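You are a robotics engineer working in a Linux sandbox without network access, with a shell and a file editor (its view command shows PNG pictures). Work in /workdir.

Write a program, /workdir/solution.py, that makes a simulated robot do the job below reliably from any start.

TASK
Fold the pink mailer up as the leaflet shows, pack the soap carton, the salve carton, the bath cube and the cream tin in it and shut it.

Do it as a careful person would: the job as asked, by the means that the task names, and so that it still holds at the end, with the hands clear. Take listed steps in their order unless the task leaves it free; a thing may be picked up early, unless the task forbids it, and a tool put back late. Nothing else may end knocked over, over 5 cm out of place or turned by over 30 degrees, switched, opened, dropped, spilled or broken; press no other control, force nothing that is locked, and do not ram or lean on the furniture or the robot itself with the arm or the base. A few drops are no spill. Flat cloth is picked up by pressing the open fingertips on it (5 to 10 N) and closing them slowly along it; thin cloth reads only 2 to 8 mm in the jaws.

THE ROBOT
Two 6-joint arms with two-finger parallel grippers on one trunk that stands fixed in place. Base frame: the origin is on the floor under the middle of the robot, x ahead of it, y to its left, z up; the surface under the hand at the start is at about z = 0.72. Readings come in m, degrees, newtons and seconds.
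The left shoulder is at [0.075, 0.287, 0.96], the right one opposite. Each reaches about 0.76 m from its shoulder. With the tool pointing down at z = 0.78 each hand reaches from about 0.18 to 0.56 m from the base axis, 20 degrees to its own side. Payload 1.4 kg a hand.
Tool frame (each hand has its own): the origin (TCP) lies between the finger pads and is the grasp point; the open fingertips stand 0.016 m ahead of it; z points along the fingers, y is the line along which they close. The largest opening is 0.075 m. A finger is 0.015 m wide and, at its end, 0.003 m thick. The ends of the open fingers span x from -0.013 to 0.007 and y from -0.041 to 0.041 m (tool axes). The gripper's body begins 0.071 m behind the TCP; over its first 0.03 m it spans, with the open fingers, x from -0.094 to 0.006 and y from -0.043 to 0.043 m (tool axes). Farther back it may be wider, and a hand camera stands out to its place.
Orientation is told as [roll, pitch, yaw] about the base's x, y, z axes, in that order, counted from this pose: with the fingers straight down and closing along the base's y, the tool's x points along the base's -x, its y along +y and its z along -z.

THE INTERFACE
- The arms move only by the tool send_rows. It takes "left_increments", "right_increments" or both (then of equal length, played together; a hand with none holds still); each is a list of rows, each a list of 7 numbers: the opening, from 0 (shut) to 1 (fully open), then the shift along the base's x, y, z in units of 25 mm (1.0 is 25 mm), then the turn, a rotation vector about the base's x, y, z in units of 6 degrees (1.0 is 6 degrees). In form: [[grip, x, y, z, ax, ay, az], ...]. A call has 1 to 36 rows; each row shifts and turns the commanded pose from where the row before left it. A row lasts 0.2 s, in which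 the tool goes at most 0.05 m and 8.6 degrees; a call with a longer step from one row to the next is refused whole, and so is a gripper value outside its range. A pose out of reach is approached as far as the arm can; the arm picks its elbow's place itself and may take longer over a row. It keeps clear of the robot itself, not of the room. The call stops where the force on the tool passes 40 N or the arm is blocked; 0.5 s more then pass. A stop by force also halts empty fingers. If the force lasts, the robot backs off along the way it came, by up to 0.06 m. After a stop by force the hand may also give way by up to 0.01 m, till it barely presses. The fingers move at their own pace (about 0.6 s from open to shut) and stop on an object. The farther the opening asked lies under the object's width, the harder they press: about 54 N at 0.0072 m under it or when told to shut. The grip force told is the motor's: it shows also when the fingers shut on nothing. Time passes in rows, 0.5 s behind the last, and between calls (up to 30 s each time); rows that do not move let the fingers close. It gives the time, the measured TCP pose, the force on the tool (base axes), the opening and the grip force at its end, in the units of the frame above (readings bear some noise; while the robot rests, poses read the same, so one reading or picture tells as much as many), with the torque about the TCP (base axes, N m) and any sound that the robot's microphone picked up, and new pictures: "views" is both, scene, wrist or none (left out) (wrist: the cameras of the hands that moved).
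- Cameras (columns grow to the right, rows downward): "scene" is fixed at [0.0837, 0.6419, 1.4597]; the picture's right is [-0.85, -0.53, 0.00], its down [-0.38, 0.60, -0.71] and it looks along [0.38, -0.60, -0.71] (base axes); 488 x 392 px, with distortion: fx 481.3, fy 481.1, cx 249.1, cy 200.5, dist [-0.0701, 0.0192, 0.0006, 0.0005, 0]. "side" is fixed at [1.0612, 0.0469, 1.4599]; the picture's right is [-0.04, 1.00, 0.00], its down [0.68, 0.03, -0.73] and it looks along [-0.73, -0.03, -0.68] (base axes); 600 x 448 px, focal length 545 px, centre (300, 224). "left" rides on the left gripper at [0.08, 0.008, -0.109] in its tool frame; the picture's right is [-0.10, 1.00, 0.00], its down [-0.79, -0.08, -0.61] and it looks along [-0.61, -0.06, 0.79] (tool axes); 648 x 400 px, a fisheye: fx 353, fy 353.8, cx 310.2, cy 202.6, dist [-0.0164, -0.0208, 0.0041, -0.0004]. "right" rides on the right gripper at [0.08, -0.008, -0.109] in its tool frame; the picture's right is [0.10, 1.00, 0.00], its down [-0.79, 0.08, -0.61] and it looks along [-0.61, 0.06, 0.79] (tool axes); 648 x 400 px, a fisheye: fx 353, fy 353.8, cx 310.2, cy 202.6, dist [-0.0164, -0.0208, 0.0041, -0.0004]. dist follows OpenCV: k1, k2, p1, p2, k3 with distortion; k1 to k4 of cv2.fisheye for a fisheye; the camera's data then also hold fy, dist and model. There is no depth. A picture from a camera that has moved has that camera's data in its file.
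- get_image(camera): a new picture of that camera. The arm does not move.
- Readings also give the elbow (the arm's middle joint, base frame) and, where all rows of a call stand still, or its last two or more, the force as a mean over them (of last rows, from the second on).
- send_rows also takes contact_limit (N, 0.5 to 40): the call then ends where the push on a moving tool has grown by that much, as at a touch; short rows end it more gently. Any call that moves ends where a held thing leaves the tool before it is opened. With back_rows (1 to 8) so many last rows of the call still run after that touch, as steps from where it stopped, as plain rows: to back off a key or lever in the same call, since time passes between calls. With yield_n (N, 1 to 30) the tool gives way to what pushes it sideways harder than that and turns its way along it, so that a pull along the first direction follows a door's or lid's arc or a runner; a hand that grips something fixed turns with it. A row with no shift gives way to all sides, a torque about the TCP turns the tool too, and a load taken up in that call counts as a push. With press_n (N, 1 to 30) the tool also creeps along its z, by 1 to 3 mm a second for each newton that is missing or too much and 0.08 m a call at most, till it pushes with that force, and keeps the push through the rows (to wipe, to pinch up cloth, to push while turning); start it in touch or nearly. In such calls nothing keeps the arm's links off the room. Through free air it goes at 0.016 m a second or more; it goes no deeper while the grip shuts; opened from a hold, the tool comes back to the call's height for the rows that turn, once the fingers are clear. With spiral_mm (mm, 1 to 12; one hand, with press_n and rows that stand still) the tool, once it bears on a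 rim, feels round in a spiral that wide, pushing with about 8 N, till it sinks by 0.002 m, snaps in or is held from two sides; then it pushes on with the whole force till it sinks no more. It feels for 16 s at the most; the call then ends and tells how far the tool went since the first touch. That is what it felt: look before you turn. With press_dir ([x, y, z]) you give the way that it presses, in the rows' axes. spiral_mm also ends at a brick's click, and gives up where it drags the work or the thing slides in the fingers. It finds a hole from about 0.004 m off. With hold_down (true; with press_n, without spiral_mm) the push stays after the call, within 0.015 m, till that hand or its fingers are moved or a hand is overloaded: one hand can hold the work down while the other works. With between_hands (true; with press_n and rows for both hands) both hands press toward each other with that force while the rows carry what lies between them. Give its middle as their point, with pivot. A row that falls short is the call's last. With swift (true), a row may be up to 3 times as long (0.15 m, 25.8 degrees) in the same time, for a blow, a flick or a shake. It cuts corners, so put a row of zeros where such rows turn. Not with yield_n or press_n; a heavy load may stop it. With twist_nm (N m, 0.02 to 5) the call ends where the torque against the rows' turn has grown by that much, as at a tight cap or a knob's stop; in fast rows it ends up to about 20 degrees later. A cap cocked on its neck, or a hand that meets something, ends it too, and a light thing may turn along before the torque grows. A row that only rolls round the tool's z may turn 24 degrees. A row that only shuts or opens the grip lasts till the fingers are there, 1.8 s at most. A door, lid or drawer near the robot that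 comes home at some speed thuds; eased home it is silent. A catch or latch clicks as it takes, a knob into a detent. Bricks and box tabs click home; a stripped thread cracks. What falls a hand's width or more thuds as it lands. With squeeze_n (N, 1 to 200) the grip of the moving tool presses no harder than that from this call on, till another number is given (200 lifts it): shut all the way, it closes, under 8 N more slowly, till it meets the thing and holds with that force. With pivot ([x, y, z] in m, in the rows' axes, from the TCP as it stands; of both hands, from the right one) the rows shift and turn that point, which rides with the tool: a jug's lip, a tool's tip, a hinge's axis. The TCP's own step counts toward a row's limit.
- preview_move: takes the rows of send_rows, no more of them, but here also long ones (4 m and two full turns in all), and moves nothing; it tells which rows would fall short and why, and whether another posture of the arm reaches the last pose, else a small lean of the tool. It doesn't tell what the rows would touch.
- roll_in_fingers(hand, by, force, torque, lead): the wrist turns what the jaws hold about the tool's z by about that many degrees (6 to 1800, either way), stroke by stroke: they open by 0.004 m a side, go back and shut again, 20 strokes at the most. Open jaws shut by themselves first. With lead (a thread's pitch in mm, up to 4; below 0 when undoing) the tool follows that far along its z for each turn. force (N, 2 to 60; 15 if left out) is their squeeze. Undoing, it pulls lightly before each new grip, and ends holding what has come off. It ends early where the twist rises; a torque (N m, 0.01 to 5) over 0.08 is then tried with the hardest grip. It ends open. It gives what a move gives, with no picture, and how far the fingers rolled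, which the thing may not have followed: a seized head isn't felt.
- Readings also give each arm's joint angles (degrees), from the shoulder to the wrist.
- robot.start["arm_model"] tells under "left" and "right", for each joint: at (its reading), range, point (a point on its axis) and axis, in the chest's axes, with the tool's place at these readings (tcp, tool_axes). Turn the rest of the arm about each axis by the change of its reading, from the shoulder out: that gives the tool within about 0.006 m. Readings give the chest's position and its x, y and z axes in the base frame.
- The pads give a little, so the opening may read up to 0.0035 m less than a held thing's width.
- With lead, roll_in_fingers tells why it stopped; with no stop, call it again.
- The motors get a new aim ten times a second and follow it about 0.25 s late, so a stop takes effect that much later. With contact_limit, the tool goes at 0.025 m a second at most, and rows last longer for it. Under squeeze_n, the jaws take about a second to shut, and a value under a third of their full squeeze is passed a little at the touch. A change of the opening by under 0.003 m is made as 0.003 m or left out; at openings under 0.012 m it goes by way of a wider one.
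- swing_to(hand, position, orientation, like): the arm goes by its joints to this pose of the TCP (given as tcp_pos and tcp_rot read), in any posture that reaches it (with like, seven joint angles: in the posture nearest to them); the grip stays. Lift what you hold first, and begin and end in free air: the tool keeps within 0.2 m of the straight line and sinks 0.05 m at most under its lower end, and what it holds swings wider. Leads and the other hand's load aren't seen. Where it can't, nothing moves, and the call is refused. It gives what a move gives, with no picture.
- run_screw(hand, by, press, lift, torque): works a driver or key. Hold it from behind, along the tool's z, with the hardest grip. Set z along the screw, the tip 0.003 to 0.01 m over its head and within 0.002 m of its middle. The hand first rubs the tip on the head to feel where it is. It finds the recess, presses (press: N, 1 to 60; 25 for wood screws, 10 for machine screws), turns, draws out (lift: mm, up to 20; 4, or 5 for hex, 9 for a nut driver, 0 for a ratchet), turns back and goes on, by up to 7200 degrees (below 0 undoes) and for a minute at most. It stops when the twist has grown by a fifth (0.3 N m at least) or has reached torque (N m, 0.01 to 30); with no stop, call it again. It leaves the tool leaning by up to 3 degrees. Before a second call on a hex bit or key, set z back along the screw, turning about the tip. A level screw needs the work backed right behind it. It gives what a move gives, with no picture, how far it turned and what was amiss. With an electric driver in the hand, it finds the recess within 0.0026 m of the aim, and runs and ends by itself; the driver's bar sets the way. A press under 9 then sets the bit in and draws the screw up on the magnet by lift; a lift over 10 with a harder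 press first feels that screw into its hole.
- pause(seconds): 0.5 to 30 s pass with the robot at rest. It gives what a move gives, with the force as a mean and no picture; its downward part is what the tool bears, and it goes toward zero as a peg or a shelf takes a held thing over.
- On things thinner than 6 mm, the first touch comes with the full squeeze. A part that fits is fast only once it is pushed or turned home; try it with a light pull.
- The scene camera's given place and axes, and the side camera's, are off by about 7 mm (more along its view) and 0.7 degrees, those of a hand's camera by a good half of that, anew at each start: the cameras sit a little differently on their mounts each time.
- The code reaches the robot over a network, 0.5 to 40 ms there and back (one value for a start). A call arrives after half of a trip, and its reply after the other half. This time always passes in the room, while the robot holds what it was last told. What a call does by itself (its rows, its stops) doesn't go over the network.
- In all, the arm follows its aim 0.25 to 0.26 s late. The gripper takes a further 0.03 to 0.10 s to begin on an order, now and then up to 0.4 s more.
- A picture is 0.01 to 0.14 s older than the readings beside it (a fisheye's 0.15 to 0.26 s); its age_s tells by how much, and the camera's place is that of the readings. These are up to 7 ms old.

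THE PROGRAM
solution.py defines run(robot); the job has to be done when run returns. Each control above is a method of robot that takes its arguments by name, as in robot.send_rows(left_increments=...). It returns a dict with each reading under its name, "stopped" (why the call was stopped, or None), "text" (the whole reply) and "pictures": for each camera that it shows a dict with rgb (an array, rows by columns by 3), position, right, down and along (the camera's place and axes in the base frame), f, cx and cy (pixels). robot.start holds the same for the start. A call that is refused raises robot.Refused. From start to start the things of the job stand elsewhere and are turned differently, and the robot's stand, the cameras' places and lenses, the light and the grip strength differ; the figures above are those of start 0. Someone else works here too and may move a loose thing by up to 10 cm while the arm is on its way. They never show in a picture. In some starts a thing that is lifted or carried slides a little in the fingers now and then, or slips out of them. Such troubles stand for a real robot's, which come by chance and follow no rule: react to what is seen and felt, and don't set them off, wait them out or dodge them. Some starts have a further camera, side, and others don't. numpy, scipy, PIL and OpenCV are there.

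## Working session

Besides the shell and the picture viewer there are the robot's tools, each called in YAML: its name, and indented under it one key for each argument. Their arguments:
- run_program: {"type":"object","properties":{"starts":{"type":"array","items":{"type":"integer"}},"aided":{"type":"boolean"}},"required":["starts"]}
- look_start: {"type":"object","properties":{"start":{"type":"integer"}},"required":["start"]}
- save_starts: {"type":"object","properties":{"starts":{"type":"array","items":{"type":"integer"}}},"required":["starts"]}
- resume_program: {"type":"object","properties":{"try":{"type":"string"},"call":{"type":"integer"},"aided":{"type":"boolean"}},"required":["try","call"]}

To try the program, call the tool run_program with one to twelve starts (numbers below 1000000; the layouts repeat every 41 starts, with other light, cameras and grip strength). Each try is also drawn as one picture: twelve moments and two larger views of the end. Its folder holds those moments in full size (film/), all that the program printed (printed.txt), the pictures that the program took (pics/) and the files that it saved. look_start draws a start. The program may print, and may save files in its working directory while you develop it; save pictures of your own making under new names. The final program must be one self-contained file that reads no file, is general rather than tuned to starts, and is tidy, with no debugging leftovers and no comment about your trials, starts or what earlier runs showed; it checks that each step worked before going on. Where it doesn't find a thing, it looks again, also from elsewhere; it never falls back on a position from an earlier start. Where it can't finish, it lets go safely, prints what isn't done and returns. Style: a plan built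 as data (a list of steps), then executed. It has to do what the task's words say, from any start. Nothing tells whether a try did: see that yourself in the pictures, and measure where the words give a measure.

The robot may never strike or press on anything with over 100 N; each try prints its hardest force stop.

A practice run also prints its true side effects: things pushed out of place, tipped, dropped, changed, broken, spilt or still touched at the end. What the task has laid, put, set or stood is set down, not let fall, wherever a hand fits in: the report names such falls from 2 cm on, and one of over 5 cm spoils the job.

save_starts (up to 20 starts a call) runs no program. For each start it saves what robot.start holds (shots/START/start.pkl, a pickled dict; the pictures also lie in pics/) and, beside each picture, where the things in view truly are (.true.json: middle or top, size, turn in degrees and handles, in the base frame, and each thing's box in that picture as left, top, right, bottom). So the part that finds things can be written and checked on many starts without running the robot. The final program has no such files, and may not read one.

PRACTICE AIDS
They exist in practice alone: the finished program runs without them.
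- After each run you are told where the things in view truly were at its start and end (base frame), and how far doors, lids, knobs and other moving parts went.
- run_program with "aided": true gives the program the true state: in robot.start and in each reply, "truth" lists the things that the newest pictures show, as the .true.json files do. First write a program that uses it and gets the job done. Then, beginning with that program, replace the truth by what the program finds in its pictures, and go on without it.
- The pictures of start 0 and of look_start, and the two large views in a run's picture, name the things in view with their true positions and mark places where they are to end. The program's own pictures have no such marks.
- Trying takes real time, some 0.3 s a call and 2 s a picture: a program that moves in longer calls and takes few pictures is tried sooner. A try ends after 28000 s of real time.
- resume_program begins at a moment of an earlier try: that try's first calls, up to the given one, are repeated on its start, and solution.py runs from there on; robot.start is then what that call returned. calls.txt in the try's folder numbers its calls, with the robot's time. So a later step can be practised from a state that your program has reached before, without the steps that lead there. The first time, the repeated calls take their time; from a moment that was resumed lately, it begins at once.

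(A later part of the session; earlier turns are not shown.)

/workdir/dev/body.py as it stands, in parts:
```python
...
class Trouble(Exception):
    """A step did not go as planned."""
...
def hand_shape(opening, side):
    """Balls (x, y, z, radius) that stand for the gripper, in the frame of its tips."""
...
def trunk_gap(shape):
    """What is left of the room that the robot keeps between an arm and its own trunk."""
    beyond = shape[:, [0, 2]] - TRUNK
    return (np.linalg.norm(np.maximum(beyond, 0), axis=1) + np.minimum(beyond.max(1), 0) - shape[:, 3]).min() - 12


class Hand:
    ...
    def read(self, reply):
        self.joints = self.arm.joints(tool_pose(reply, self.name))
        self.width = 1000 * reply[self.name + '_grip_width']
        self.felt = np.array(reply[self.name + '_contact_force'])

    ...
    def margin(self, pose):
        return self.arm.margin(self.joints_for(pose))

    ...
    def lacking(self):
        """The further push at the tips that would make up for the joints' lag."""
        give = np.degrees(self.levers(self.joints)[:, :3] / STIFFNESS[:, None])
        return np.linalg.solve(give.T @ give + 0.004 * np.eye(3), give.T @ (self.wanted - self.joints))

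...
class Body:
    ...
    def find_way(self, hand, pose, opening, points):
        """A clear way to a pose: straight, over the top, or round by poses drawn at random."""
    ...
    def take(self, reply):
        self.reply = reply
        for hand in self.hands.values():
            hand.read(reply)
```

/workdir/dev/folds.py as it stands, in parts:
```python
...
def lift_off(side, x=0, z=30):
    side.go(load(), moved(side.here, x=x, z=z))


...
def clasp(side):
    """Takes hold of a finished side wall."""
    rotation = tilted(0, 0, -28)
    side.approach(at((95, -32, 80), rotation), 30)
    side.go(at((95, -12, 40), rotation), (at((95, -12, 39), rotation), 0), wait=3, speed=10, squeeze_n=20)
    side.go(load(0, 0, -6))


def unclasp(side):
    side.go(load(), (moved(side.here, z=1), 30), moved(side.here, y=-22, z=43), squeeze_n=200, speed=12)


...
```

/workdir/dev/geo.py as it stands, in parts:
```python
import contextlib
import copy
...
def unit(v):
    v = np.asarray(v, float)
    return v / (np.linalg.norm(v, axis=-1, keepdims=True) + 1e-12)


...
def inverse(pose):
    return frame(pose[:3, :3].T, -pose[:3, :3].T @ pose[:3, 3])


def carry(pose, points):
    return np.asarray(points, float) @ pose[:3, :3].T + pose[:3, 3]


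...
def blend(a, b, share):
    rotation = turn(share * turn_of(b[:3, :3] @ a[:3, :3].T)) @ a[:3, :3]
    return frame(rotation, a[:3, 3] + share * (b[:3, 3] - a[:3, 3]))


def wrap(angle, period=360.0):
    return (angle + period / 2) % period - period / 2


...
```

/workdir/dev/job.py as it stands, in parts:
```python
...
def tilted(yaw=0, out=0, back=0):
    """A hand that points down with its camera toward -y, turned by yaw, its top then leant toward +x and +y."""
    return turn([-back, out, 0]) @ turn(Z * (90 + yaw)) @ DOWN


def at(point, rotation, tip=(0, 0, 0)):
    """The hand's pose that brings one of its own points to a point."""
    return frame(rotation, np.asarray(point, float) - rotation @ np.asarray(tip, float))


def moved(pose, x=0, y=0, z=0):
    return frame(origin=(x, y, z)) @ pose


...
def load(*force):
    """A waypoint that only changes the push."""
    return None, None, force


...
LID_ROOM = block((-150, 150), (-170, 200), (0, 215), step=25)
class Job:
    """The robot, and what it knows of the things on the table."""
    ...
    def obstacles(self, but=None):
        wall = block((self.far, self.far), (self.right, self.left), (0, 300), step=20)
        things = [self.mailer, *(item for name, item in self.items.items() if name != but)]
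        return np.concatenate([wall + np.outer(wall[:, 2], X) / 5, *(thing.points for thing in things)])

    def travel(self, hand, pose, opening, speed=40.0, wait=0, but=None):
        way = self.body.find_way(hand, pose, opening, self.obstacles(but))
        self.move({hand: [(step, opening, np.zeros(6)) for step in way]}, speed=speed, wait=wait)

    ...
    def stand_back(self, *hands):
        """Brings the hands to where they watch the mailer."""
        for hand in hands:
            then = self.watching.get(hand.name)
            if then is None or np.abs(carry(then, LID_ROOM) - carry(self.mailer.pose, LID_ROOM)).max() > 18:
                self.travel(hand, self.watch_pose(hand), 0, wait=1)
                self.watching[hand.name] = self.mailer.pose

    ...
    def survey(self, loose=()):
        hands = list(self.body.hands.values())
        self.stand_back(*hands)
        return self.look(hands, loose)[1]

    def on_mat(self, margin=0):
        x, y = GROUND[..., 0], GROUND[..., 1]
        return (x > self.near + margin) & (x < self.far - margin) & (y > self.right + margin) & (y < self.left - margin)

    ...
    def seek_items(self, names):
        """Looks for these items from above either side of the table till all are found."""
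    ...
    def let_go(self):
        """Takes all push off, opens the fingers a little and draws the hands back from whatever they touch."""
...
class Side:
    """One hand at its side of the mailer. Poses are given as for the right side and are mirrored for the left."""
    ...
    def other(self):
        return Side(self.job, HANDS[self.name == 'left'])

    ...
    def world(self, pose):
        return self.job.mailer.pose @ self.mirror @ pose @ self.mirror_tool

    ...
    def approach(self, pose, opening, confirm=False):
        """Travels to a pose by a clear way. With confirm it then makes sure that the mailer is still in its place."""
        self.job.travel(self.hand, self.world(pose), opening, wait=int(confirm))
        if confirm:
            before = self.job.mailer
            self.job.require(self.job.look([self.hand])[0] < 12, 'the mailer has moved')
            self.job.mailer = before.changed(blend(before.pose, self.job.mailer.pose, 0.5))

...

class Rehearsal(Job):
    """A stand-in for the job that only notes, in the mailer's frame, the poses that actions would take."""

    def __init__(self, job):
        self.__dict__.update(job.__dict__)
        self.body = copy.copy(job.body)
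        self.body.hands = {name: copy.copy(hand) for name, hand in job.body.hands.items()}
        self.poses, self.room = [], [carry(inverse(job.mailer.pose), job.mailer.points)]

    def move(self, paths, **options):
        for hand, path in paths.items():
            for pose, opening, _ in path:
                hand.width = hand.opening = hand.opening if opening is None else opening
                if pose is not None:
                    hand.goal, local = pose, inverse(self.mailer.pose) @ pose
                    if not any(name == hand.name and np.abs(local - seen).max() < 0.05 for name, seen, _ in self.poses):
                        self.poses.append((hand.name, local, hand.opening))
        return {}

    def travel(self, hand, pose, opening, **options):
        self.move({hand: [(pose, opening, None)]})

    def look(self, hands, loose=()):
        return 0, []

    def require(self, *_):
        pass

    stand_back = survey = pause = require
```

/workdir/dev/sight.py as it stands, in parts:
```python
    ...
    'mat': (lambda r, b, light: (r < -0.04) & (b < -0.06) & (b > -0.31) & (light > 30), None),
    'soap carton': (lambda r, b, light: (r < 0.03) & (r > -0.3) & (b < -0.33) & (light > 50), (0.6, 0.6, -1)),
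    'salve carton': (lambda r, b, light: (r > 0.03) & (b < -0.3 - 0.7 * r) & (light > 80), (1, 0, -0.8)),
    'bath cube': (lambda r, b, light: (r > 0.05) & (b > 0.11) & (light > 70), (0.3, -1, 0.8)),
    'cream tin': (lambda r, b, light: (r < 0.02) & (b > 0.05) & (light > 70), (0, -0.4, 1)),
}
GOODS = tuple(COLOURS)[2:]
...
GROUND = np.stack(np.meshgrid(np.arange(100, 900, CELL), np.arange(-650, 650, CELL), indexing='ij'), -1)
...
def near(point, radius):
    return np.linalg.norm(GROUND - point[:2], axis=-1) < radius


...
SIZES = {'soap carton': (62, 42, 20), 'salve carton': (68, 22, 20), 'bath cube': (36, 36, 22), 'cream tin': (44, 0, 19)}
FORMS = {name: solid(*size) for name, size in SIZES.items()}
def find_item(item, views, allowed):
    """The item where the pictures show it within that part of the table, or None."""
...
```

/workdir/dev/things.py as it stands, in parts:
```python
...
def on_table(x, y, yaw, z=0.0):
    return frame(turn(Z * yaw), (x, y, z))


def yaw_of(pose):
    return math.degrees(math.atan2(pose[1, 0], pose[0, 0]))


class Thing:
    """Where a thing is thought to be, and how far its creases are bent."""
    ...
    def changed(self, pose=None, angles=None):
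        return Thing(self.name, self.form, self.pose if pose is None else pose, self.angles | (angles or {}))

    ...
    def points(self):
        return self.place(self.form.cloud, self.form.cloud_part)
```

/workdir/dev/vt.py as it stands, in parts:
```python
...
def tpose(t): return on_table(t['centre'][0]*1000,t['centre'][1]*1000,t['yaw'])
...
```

```bash
cd /workdir/dev; python3 - <<'E'
s=open('job.py').read()
i=s.index('class Rehearsal')
s=s[:i]+'''def thinned(points):
    return 10.0 * np.unique(np.round(points / 10), axis=0)


class Rehearsal(Job):
    """A stand-in for the job that only notes, in the mailer's frame, the poses that actions take and the room they need."""

    def __init__(self, job):
        self.__dict__.update(job.__dict__)
        self.body = copy.copy(job.body)
        self.body.hands = {name: copy.copy(hand) for name, hand in job.body.hands.items()}
        self.poses, self.room = [], np.zeros((0, 3))

    def move(self, paths, **options):
        room = [self.room, carry(inverse(self.mailer.pose), self.mailer.points)]
        for hand, path in paths.items():
            for pose, opening, _ in path:
                hand.width = hand.opening = hand.opening if opening is None else opening
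                if pose is not None:
                    hand.goal, local = pose, inverse(self.mailer.pose) @ pose
                    self.poses.append((hand, local, hand.opening))
                    balls = hand_shape(2 * round(hand.opening / 2), hand.side)
                    room += [carry(local, balls[:, :3]) + np.outer(balls[:, 3], way) for way in (X, -X, Y, -Y, -Z)]
        self.room = thinned(np.concatenate(room))
        return {}

    def travel(self, hand, pose, opening, **options):
        self.move({hand: [(pose, opening, None)]})

    def look(self, hands, loose=()):
        return 0, []

    def skip(self, *_):
        pass

    require = stand_back = survey = pause = fetch = confirm_packed = skip

    def slack(self, stance, floor=0.0):
        """What is to spare, roughly in degrees, with the mailer at that pose; the count ends once it is under floor."""
        room = carry(stance, self.room)
        least = min((stance[0, 3] - self.near + 20) / 3, (self.far - (room[:, 0] - room[:, 2] / 5).max()) / 3)
        for index, (hand, local, opening) in enumerate(self.poses):
            pose = stance @ local
            least = min(least, hand.margin(pose), (pose[0, 3] - self.near + 42) / 3 if pose[2, 3] < 12 else 99)
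            if least >= floor and pose[0, 3] < 420:
                least = min(least, trunk_gap(hand.shape(pose, opening)) / 1.5)
            if least < floor:
                self.poses.insert(0, self.poses.pop(index))
                break
        return least

    def footprint(self, stance):
        return carry(stance, self.room[self.room[:, 2] < 40])[:, :2]
'''
open('job.py','w').write(s)
E
cat > plan.py <<'E'
from folds import *

# ---------------------------------------------------------------- the goods
# For each: its width between the fingers, the turn after which it is the same again, its
# place in the mailer, how far before its middle it is taken and the hand's lean.

Packing = collections.namedtuple('Packing', 'width period x y ahead lean')
PACKING = {
    'soap carton': Packing(42, 180, -43, 4, 4, 28),
    'salve carton': Packing(22, 180, -1, 4, 4, 28),
    'bath cube': Packing(36, 90, 39, 23, 5, 37),
    'cream tin': Packing(44, 15, 42, -19, -2, 22),
}


def grasp(name):
    """The hand's pose in the frame of an item that lies as it will in the mailer."""
    return at((0, -PACKING[name].ahead, 7.5), tilted(0, 0, -PACKING[name].lean))


def radius(name):
    return math.hypot(*SIZES[name][:2]) / 2


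def best_grasp(job, hand, item):
    """The slack and the pose of the best way for this hand to take the item."""
    things, opening = cKDTree(job.obstacles(but=item.name)), PACKING[item.name].width + 16
    options = []
    for angle in range(90, 450, PACKING[item.name].period):
        pose = item.pose @ on_table(0, 0, angle) @ grasp(item.name)
        slack = min(hand.margin(pose), hand.margin(moved(pose, z=45)), 30)
        if slack > 0:
            shape = hand.shape(pose, opening)
            slack = min(slack, trunk_gap(shape) / 1.5, 3 * (things.query(shape[:, :3])[0] - shape[:, 3]).min())
        options.append((slack, pose))
    return max(options, key=lambda option: option[0])


def pick_up(job, hand, name):
    """Goes over the item, looks again where it is and takes it."""
    width = PACKING[name].width
    for _ in range(4):
        before = job.items[name]
        job.travel(hand, moved(best_grasp(job, hand, before)[1], z=45), width + 16, wait=1)
        views = job.views([hand])
        found = (find_item(before, views[:1], near(before.pose[:3, 3], 20))
                 or find_item(before, views, near(before.pose[:3, 3], 140) & job.on_mat(-40)))
        if not found:
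            job.seek_items([name])
            continue
        job.items[name] = found
        slack, pose = best_grasp(job, hand, found)
        if np.abs(carry(hand.goal, LID_ROOM[:1] / 8) - carry(moved(pose, z=45), LID_ROOM[:1] / 8)).max() < 12:
            job.require(slack > 1, f'the {name} cannot be taken where it lies')
            job.move({hand: [moved(pose, z=28), pose]}, speed=8, wait=1)
            job.move({hand: [(moved(pose, z=-0.2), 0)]}, wait=5, squeeze_n=9)
            job.require(abs(hand.width - width + 1) < 4.5, f'the {name} is not in the fingers')
            return
    raise Trouble(f'the {name} is not where it was seen')


def put_down(job, hand, name, pose):
    job.move({hand: [(moved(pose, z=6), None, None), (pose, None, np.r_[-Z, 0, 0, 0])]}, speed=6, wait=1)
    job.move({hand: [(moved(pose, z=0.2), PACKING[name].width + 4, np.zeros(6))]}, wait=2, squeeze_n=200)
    job.move({hand: [(moved(pose, z=25), None, None)]}, speed=10)


def in_the_way(job, points):
    spots = cKDTree(points)
    return [name for name, item in job.items.items()
            if name not in job.packed and spots.query(item.pose[:2, 3])[0] < radius(name) + 12]


def set_aside(job, name, points):
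    """Slides an item, just clear of the table, to the nearest spot where it will not be in the way."""
    hand = job.body.left if job.items[name].pose[1, 3] > job.mailer.pose[1, 3] else job.body.right
    item, taken = job.items[name], cKDTree(np.r_[points, job.keep_free])
    others = np.array([other.pose[:2, 3] for other in job.items.values() if other is not item])
    spots = GROUND[::3, ::3][job.on_mat(radius(name))[::3, ::3]]
    spots = spots[(taken.query(spots)[0] > radius(name) + 22) & (cdist(spots, others).min(1) > 90)]
    spots = spots[np.argsort(np.linalg.norm(spots - item.pose[:2, 3], axis=1))]

    def placed(spot, by):
        return item.changed(on_table(*spot, yaw_of(item.pose) + by))

    goals = (placed(spot, by) for spot in spots[:300] for by in (0, 30, -30))
    goal = next((goal for goal in goals if hand.margin(goal.pose @ inverse(item.pose) @ best_grasp(job, hand, item)[1]) > 10
                 and best_grasp(job, hand, goal)[0] > 10), None)
    job.require(goal, f'there is no room to set the {name} aside')
    pick_up(job, hand, name)
    begin, end = hand.goal, goal.pose @ inverse(job.items[name].pose) @ hand.goal
    height = 8 if cdist(np.linspace(begin[:2, 3], end[:2, 3], 20), others).min() > 75 else 30
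    job.move({hand: [moved(begin, z=height), moved(end, z=height)]}, speed=12)
    job.items[name] = goal
    put_down(job, hand, name, end)
    job.move({hand: [moved(end, z=45)]})


def make_room(job, points):
    """Sets aside what lies among these points, beginning with what is easiest to take."""
    for name in sorted(in_the_way(job, points), key=lambda name: -max(
            best_grasp(job, hand, job.items[name])[0] for hand in job.body.hands.values())):
        set_aside(job, name, points)


def pack(side, name):
    """Takes an item from the table and sets it down at its place in the mailer."""
    job, hand, packing = side.job, side.hand, PACKING[name]
    place = on_table(packing.x, packing.y, 0, CARD)
    above = moved(place @ grasp(name), y=-12, z=68)
    if isinstance(job, Rehearsal):
        job.move({hand: [(job.mailer.pose @ pose, packing.width, None) for pose in (above, place @ grasp(name))]})
        return
    job.stand_back(side.other.hand)
    pick_up(job, hand, name)
    job.move({hand: [moved(hand.goal, z=32)]}, speed=10)
    job.travel(hand, job.mailer.pose @ above, 0, speed=25, wait=1, but=name, held=packing.width)
    job.require(hand.width > packing.width - 6, f'the {name} has slipped out')
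    job.look([hand])
    job.move({hand: [job.mailer.pose @ above, job.mailer.pose @ moved(place @ grasp(name), z=25)]}, speed=8)
    put_down(job, hand, name, job.mailer.pose @ place @ grasp(name))
    job.move({hand: [(job.mailer.pose @ above, OPEN * 0 + packing.width + 4)]}, speed=12, wait=1)
    job.items[name] = job.items[name].changed(job.mailer.pose @ place @ on_table(0, 0, 90))
    job.packed.add(name)


# ---------------------------------------------------------------- placing the mailer


def handles(side, poses):
    """Poses, best first, in which the hand can lead the mailer through these poses of its own."""
    job, hand = side.job, side.hand
    if side.angle('outer') > 70:
        return [at((95, -12, 39), tilted(0, 0, -28))]
    spots = [(65, 0), (65, 30)] + [(135, 0), (135, -25), (135, 25)] * (side.angle('outer') < 8) + [
        (65, 150), (110, 170)] * (side.angle('back') < 8)
    card, options = cKDTree(job.mailer.points), []
    balls = hand_shape(0, hand.side)
    far = np.linalg.norm(balls[:, :3], axis=1)
    for (x, y), yaw, out, back in itertools.product(spots, (-90, -60, -30, 0, 30, 60, 90), (0, 18), (0, -15, -30)):
        local = at((x, y, 3), tilted(yaw, out, back))
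        along = [pose @ inverse(job.mailer.pose) @ side.world(local) for pose in poses]
        slack = min(20, *map(hand.margin, along), *(pose[0, 3] - job.near + 32 for pose in along))
        if slack > 3:
            clear = (card.query(carry(along[0], balls[:, :3]))[0] - 1.5 - balls[:, 3]) / np.clip(far / 80, 0.25, 1)
            slack = min(slack, clear[far > 14].min(), *(trunk_gap(hand.shape(pose, 0)) - 10 for pose in along))
        if slack > 3:
            options.append((slack + x / 15 - abs(y) / 50, local))
    return [local for _, local in sorted(options, key=lambda option: -option[0])]


def drag(job, stance):
    """Leads the mailer with both hands to the stance, or as far toward it as they can."""
    sides, begin = [Side(job, name) for name in HANDS], job.mailer.pose

    def apart(pair):
        return all(gap(*(side.hand.shape(pose @ inverse(begin) @ side.world(local), 0)
                         for side, local in zip(sides, pair))) > 20 for pose in poses[::3])

    for share in (1, 0.6, 0.3):
        poses = [blend(begin, stance, share * part) for part in np.linspace(0, 1, 7)]
        pair = next(filter(apart, itertools.product(*(handles(side, poses[::3])[:12] for side in sides))), None)
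        if pair:
            break
    job.require(pair, 'the mailer cannot be moved to where it is needed')
    paths, down = {}, np.r_[-7 * Z, 0, 0, 0]
    for side, local in zip(sides, pair):
        if side.angle('outer') > 70:
            clasp(side)
        else:
            side.approach(moved(local, z=28), 0, confirm=side is sides[1])
    for side, local in zip(sides, pair):
        way = [pose @ inverse(begin) @ side.world(local) for pose in poses]
        way = [moved(pose, *(side.world(local) - way[0])[:3, 3] * (1 - part)) for pose, part in zip(way, np.linspace(0, 1, 7))]
        pulls = [down + np.r_[2.6 * unit((b - a)[:3, 3]), 0, 0, 0] for a, b in zip(way, way[1:])]
        paths[side.hand] = [way[0], (None, None, down), (None, None, pulls[0])] + [
            (pose, None, pull) for pose, pull in zip(way[1:], pulls)]
    job.move(paths, speed=9)
    for _ in range(3):
        if max(np.linalg.norm((hand.pose - hand.goal)[:2, 3]) for hand in paths) > 3:
            job.move({hand: [(None, None, hand.force + np.r_[np.clip(0.9 * hand.lacking()[:2], -3, 3), np.zeros(4)])]
                      for hand in paths})
    job.move({hand: [(moved(hand.goal, *(hand.pose - hand.goal)[:2, 3]), None, down)] for hand in paths})
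    shift = np.mean([(side.hand.goal - way_end)[:2, 3] for side, way_end in
                     ((side, paths[side.hand][-1][0]) for side in sides)], 0)
    job.mailer = job.mailer.changed(moved(poses[-1], *shift))
    for side in sides:
        unclasp(side) if side.angle('outer') > 70 else lift_off(side)


def swept(mailer, stance):
    flat = carry(inverse(mailer.pose), mailer.points[mailer.points[:, 2] < 40])
    return np.concatenate([carry(blend(mailer.pose, stance, part), thinned(flat))[:, :2] for part in np.linspace(0, 1, 9)])


def rehearse(job, steps):
    rehearsal = Rehearsal(job)
    for step in steps:
        step.action(Side(rehearsal, step.side), *step.arguments)
    return rehearsal


def choose_stance(job, rehearsal):
    """The worth and the pose of the best place for the mailer: easy to reach, near, and with few items in the way."""
    best, here = (-99, None), job.mailer.pose
    for spread in ((120, 140, 48), (20, 24, 6), (8, 8, 2)):
        middle = best[1] or (390, 0, -90)
        for place in itertools.product(*(np.linspace(m - s, m + s, 9 if best[1] is None else 5) for m, s in zip(middle, spread))):
            cost = np.linalg.norm(place[:2] - here[:2, 3]) / 120 + abs(wrap(place[2] - yaw_of(here))) / 30
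            worth = min(12, rehearsal.slack(on_table(*place), max(-12, best[0] + cost))) - cost
            if worth > best[0]:
                best = max(best, (worth - 0.8 * len(in_the_way(job, rehearsal.footprint(on_table(*place)))), place))
    return best[0], on_table(*best[1])


def take_stance(job, rehearsal, stance, wanted):
    """Moves the mailer to the stance unless what was rehearsed can be done where it is, and clears the room for that."""
    wanted = min(wanted, rehearsal.slack(stance) - 2)
    for less in (0, 1, 2, 3):
        if rehearsal.slack(job.mailer.pose) >= max(1.5, wanted - less):
            break
        make_room(job, swept(job.mailer, stance))
        drag(job, stance)
        job.survey()
    job.require(rehearsal.slack(job.mailer.pose) > 1, 'the mailer does not lie where the hands can work on it')
    make_room(job, rehearsal.footprint(job.mailer.pose))


# ---------------------------------------------------------------- the plan

Step = collections.namedtuple('Step', 'title side action arguments bends')
Stage = collections.namedtuple('Stage', 'stance steps')
ATTEMPTS = 4


def stage_options(job):
    """The stages of the job in their order, each as the ways to do it; a way is a list of steps."""
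    def wall(name):
        return [[Step(f'raise the {name} wall', side, raise_wall, (name,),
                      {name: (52, 110), f'{side} {name} ear': (-60, 130)})] for side in HANDS]

    def hand_for(name):
        return 'left' if job.items[name].pose[1, 3] > job.mailer.pose[1, 3] else 'right'

    tray = [Step(f'fold the {side} ears in', side, fold_ears, (),
                 {f'{side} back ear': (55, 180), f'{side} front ear': (55, 180)}) for side in HANDS]
    tray += [Step(f'lift the end of the {side} side', side, start_side_wall, (), {f'{side} inner': (6, 60)}) for side in HANDS]
    tray += [Step(f'fold the {side} side wall', side, fold_side, (), {f'{side} outer': (78, 110)}) for side in HANDS[::-1]]
    goods = [Step(f'pack the {name}', hand_for(name), pack, (name,), {}) for name in GOODS]
    lid = [Step('shut the lid', 'right', shut_lid, (), {'lid': (84, 100)})]
    return [wall('back'), wall('front'), [tray + goods + lid]]


def make_plan(job):
    """Chooses for each stage the way to do it and the mailer's place."""
    plan, state = [], Rehearsal(job)
    for ways in stage_options(job):
        rehearsals = [rehearse(state, steps) for steps in ways]
        (_, stance), steps, rehearsal = max(zip((choose_stance(state, each) for each in rehearsals), ways, rehearsals),
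                                            key=lambda option: option[0][0])
        job.keep_free = np.r_[job.keep_free, swept(state.mailer, stance), rehearsal.footprint(stance)]
        state.mailer = rehearsal.mailer.changed(stance)
        plan.append(Stage(stance, steps))
    return plan


def carry_out(job, stage, step):
    """Does a step and looks whether it worked, again and again if need be."""
    for _ in range(ATTEMPTS):
        try:
            first = step is stage.steps[0]
            take_stance(job, rehearse(job, stage.steps if first else [step]), stage.stance, 7 if first else 3)
            step.action(Side(job, step.side), *step.arguments)
            job.survey(list(step.bends))
            for crease, (low, high) in step.bends.items():
                job.require(low <= job.mailer.angles[crease] <= high,
                            f'the {crease} is at {job.mailer.angles[crease]:.0f} degrees')
            return
        except (Trouble, job.robot.Refused) as trouble:
            print(f'{step.title}: {trouble}')
            job.let_go()
            with contextlib.suppress(Trouble):
                job.survey(list(step.bends))
    raise Trouble(f'could not {step.title}')
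E
sed -i 's/^import contextlib$/import collections\nimport contextlib/' geo.py
python3 - <<'E'
s=open('job.py').read()
s=s.replace('''    def travel(self, hand, pose, opening, speed=40.0, wait=0, but=None):
        way = self.body.find_way(hand, pose, opening, self.obstacles(but))
''','''    def travel(self, hand, pose, opening, speed=40.0, wait=0, but=None, held=None):
        way = self.body.find_way(hand, pose, held or opening, self.obstacles(but))
''').replace("pause = fetch = confirm_packed = skip","pause = skip")
open('job.py','w').write(s)
E
cat > /tmp/t.py <<'E'
from vt import *
from plan import *
TB={0:250,1:300,2:250,3:300,4:300,5:350,6:250,7:350,8:300,9:350,10:250,11:250,12:350,13:400,14:250,15:350,16:300,17:300,18:300,19:300,20:300,21:250,22:300,23:300,24:200,25:250,26:250,27:350,28:250,29:250,30:250,31:200,32:250,33:250,34:350,35:250,36:300,37:250,38:300,39:350}
for s in (37,13,24,14,38,28,9):
    d,T=load_(s) if 0 else __import__('vt').load(s)
    class Rb: start=d
    job=Job(Rb);job.mailer=Thing('mailer',BLANK,tpose(T['pink mailer']));job.items={n:Thing(n,FORMS[n],tpose(T[n])) for n in GOODS}
    job.near,job.far,job.right,job.left=TB[s],TB[s]+420,-500,550
    t0=time.time();P=make_plan(job);st=Rehearsal(job);o=[]
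    for g in P:
        r=rehearse(st,g.steps);st.mailer=r.mailer;o.append(f"{g.steps[0].side} {g.stance[:2,3]} {yaw_of(g.stance):.0f} s{r.slack(g.stance):.0f}")
    print(s,*o,in_the_way(job,job.keep_free),round(time.time()-t0))
E
python3 - < /tmp/t.py
```

```text
37 left [310. -16.] -85 s12 right [ 382. -105.] -65 s11 left [420.  12.] -87 s10 ['soap carton', 'salve carton', 'bath cube', 'cream tin'] 21
13 right [414. -78.] -116 s11 left [416. 102.] -111 s8 left [426. -12.] -91 s11 ['soap carton', 'salve carton', 'cream tin'] 19
24 right [286.  31.] -92 s12 left [376.  81.] -118 s11 left [406.  16.] -86 s9 ['salve carton', 'cream tin'] 18
14 right [312.  32.] -102 s12 left [382. 105.] -115 s11 left [410. -32.] -94 s11 ['salve carton', 'cream tin'] 26
38 right [396. -74.] -113 s13 right [372. -85.] -62 s11 left [410. -32.] -94 s11 ['soap carton', 'bath cube'] 22
28 right [354.  -8.] -110 s13 right [372. -85.] -62 s11 left [422. -20.] -92 s11 ['soap carton', 'bath cube'] 20
9 left [386.  50.] -70 s12 left [380.  85.] -117 s10 left [410. -32.] -94 s11 ['salve carton'] 22
```

```bash
cd /workdir; ls; wc -l dev/*.py; cat dev/geo.py dev/kin.py
```

```text
dev
dry.sh
pics
runs
shots
solution.py
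start0
   251 dev/body.py
    38 dev/cal0.py
    24 dev/cal1.py
    42 dev/calib.py
    31 dev/cam.py
    68 dev/fit0.py
   323 dev/folds.py
   107 dev/geo.py
   325 dev/job.py
    66 dev/kin.py
   396 dev/lab.py
    11 dev/ls.py
    52 dev/maps.py
   107 dev/model.py
    16 dev/mont.py
    68 dev/off.py
    17 dev/parts.py
   284 dev/plan.py
   108 dev/rig.py
   246 dev/sight.py
   137 dev/things.py
    23 dev/vt.py
  2740 total
import collections
import contextlib
import copy
import functools
import itertools
import math
import cv2
import numpy as np
from scipy.spatial.transform import Rotation

# ---------------------------------------------------------------- geometry
# Lengths are in millimetres and angles in degrees throughout.

DOWN = np.diag([-1.0, 1.0, -1.0])
X, Y, Z = np.eye(3)


def unit(v):
    v = np.asarray(v, float)
    return v / (np.linalg.norm(v, axis=-1, keepdims=True) + 1e-12)


def turn(vector):
    """Rotation matrix of a rotation vector."""
    return cv2.Rodrigues(np.radians(np.asarray(vector, float)))[0]


def turn_of(matrix):
    return Rotation.from_matrix(matrix).as_rotvec(degrees=True)


def frame(rotation=np.eye(3), origin=(0, 0, 0)):
    pose = np.eye(4)
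    pose[:3, :3], pose[:3, 3] = rotation, origin
    return pose


def inverse(pose):
    return frame(pose[:3, :3].T, -pose[:3, :3].T @ pose[:3, 3])


def carry(pose, points):
    return np.asarray(points, float) @ pose[:3, :3].T + pose[:3, 3]


def about(point, vector):
    """The rigid motion that turns about an axis through a point."""
    rotation, point = turn(vector), np.asarray(point, float)
    return frame(rotation, point - rotation @ point)


def nudge(six):
    return frame(turn(six[3:6]), six[:3])


def blend(a, b, share):
    rotation = turn(share * turn_of(b[:3, :3] @ a[:3, :3].T)) @ a[:3, :3]
    return frame(rotation, a[:3, 3] + share * (b[:3, 3] - a[:3, 3]))


def wrap(angle, period=360.0):
    return (angle + period / 2) % period - period / 2


def camera_pose(picture):
    u, _, vt = np.linalg.svd(np.array([picture['right'], picture['down'], picture['along']], float).T)
    return frame(u @ vt, 1000 * np.asarray(picture['position'], float))


def project(picture, pose, points):
    """Pixels of points for a camera at that pose; NaN where they cannot be seen."""
    p = (np.asarray(points, float) - pose[:3, 3]) @ pose[:3, :3]
    k = picture.get('dist')
    radius = np.hypot(p[..., 0], p[..., 1]) + 1e-9
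    angle = np.arctan2(radius, p[..., 2])
    if picture.get('model') == 'fisheye':
        a = np.minimum(angle, 1.45)
        s = a * a
        scale = a * (1 + s * (k[0] + s * (k[1] + s * (k[2] + s * k[3])))) / radius
        x, y = p[..., 0] * scale, p[..., 1] * scale
    else:
        scale = np.tan(np.minimum(angle, 0.95)) / radius
        x, y = p[..., 0] * scale, p[..., 1] * scale
        if k is not None:
            s = x * x + y * y
            gain = 1 + s * (k[0] + s * (k[1] + s * k[4]))
            x, y = (x * gain + 2 * k[2] * x * y + k[3] * (s + 2 * x * x),
                    y * gain + k[2] * (s + 2 * y * y) + 2 * k[3] * x * y)
    return np.stack([picture['f'] * x + picture['cx'], picture.get('fy', picture['f']) * y + picture['cy']], -1)


def rays(picture, pose, pixels):
    """Directions of the lines of sight through pixels."""
    pixels = np.asarray(pixels, float).reshape(-1, 1, 2)
    lens = np.array([[picture['f'], 0, picture['cx']], [0, picture.get('fy', picture['f']), picture['cy']], [0, 0, 1]])
    k = picture.get('dist')
    if picture.get('model') == 'fisheye':
        flat = cv2.fisheye.undistortPoints(pixels, lens, np.asarray(k, float))
    else:
        flat = cv2.undistortPoints(pixels, lens, None if k is None else np.asarray(k, float))
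    flat = flat.reshape(-1, 2)
    return unit(np.c_[flat, np.ones(len(flat))]) @ pose[:3, :3].T


def sample(image, pixels, border=0):
    pixels = np.asarray(pixels, np.float32)
    return cv2.remap(image, pixels[..., 0], pixels[..., 1], cv2.INTER_LINEAR, borderValue=border)
from geo import *

# ---------------------------------------------------------------- the arms


class Arm:
    """Kinematics of one arm, from the model that the robot gives."""

    def __init__(self, model, chest):
        moving = [i for i, (low, high) in enumerate(model['range']) if high > low]
        self.moving = moving
        self.limits = np.array(model['range'], float)[moving]
        self.axes = unit(np.array(model['axis'], float)[moving])
        self.points = 1000 * (np.array(model['point'], float)[moving] + chest)
        self.home = np.array(model['at'], float)[moving]
        u, _, vt = np.linalg.svd(np.array(model['tool_axes'], float).T)
        self.tool = frame(u @ vt, 1000 * (np.array(model['tcp'], float) + chest))
        base, shoulder, elbow, wrist, yoke, flange = self.points
        centre = flange + self.axes[5] * ((yoke - flange) @ self.axes[5])
        self.centre = carry(inverse(self.tool), centre)
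        self.lengths = [np.linalg.norm(b - a) for a, b in ((shoulder, elbow), (elbow, wrist), (wrist, centre))]
        self.offset = np.linalg.norm((shoulder - base)[:2])
        self.zero = np.zeros(6)
        self.zero = self.home - self.joints(self.tool)

    def chain(self, joints):
        """The tool's pose, and each joint's point and axis."""
        motion, points, axes = np.eye(4), [], []
        for point, axis, angle in zip(self.points, self.axes, joints - self.home):
            points.append(carry(motion, point))
            axes.append(motion[:3, :3] @ axis)
            motion = motion @ about(point, axis * angle)
        return motion @ self.tool, np.array(points), np.array(axes)

    def joints(self, pose):
        """Joint angles for a tool pose; None where the arm is too short."""
        upper, fore, link = self.lengths
        centre = carry(pose, self.centre) - [*self.points[0, :2], self.points[1, 2]]
        heading = math.atan2(centre[1], centre[0])
        out = np.array([math.cos(heading), math.sin(heading), 0.0])
        across = np.array([-out[1], out[0], 0.0])
        along = pose[:3, 2]
        pitch = math.atan2(along @ out, along[2]) % (2 * math.pi)
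        r = centre @ out - self.offset - link * math.sin(pitch)
        h = centre[2] - link * math.cos(pitch)
        cosine = (r * r + h * h - upper ** 2 - fore ** 2) / (2 * upper * fore)
        if abs(cosine) > 1:
            return None
        bend = math.acos(cosine)
        lift = math.atan2(r, h) - math.atan2(fore * math.sin(bend), upper + fore * math.cos(bend))
        hinge = out * math.cos(pitch) - Z * math.sin(pitch)
        side = self.axes[0, 2]
        angles = [side * heading, lift, bend, pitch - lift - bend, -side * math.asin(along @ across),
                  side * math.atan2(-pose[:3, 1] @ hinge, pose[:3, 0] @ hinge)]
        return np.degrees(angles) + self.zero

    def margin(self, joints):
        """How many degrees the joints keep from their limits, and the elbow from being straight."""
        if joints is None:
            return -90.0
        return min(*(joints - self.limits[:, 0]), *(self.limits[:, 1] - joints), joints[2] - self.zero[2] - 8)


def tool_pose(reading, hand):
    rotation = Rotation.from_euler('xyz', reading[hand + '_tcp_rot'], degrees=True).as_matrix()
    return frame(rotation @ DOWN, 1000 * np.array(reading[hand + '_tcp_pos']))
```

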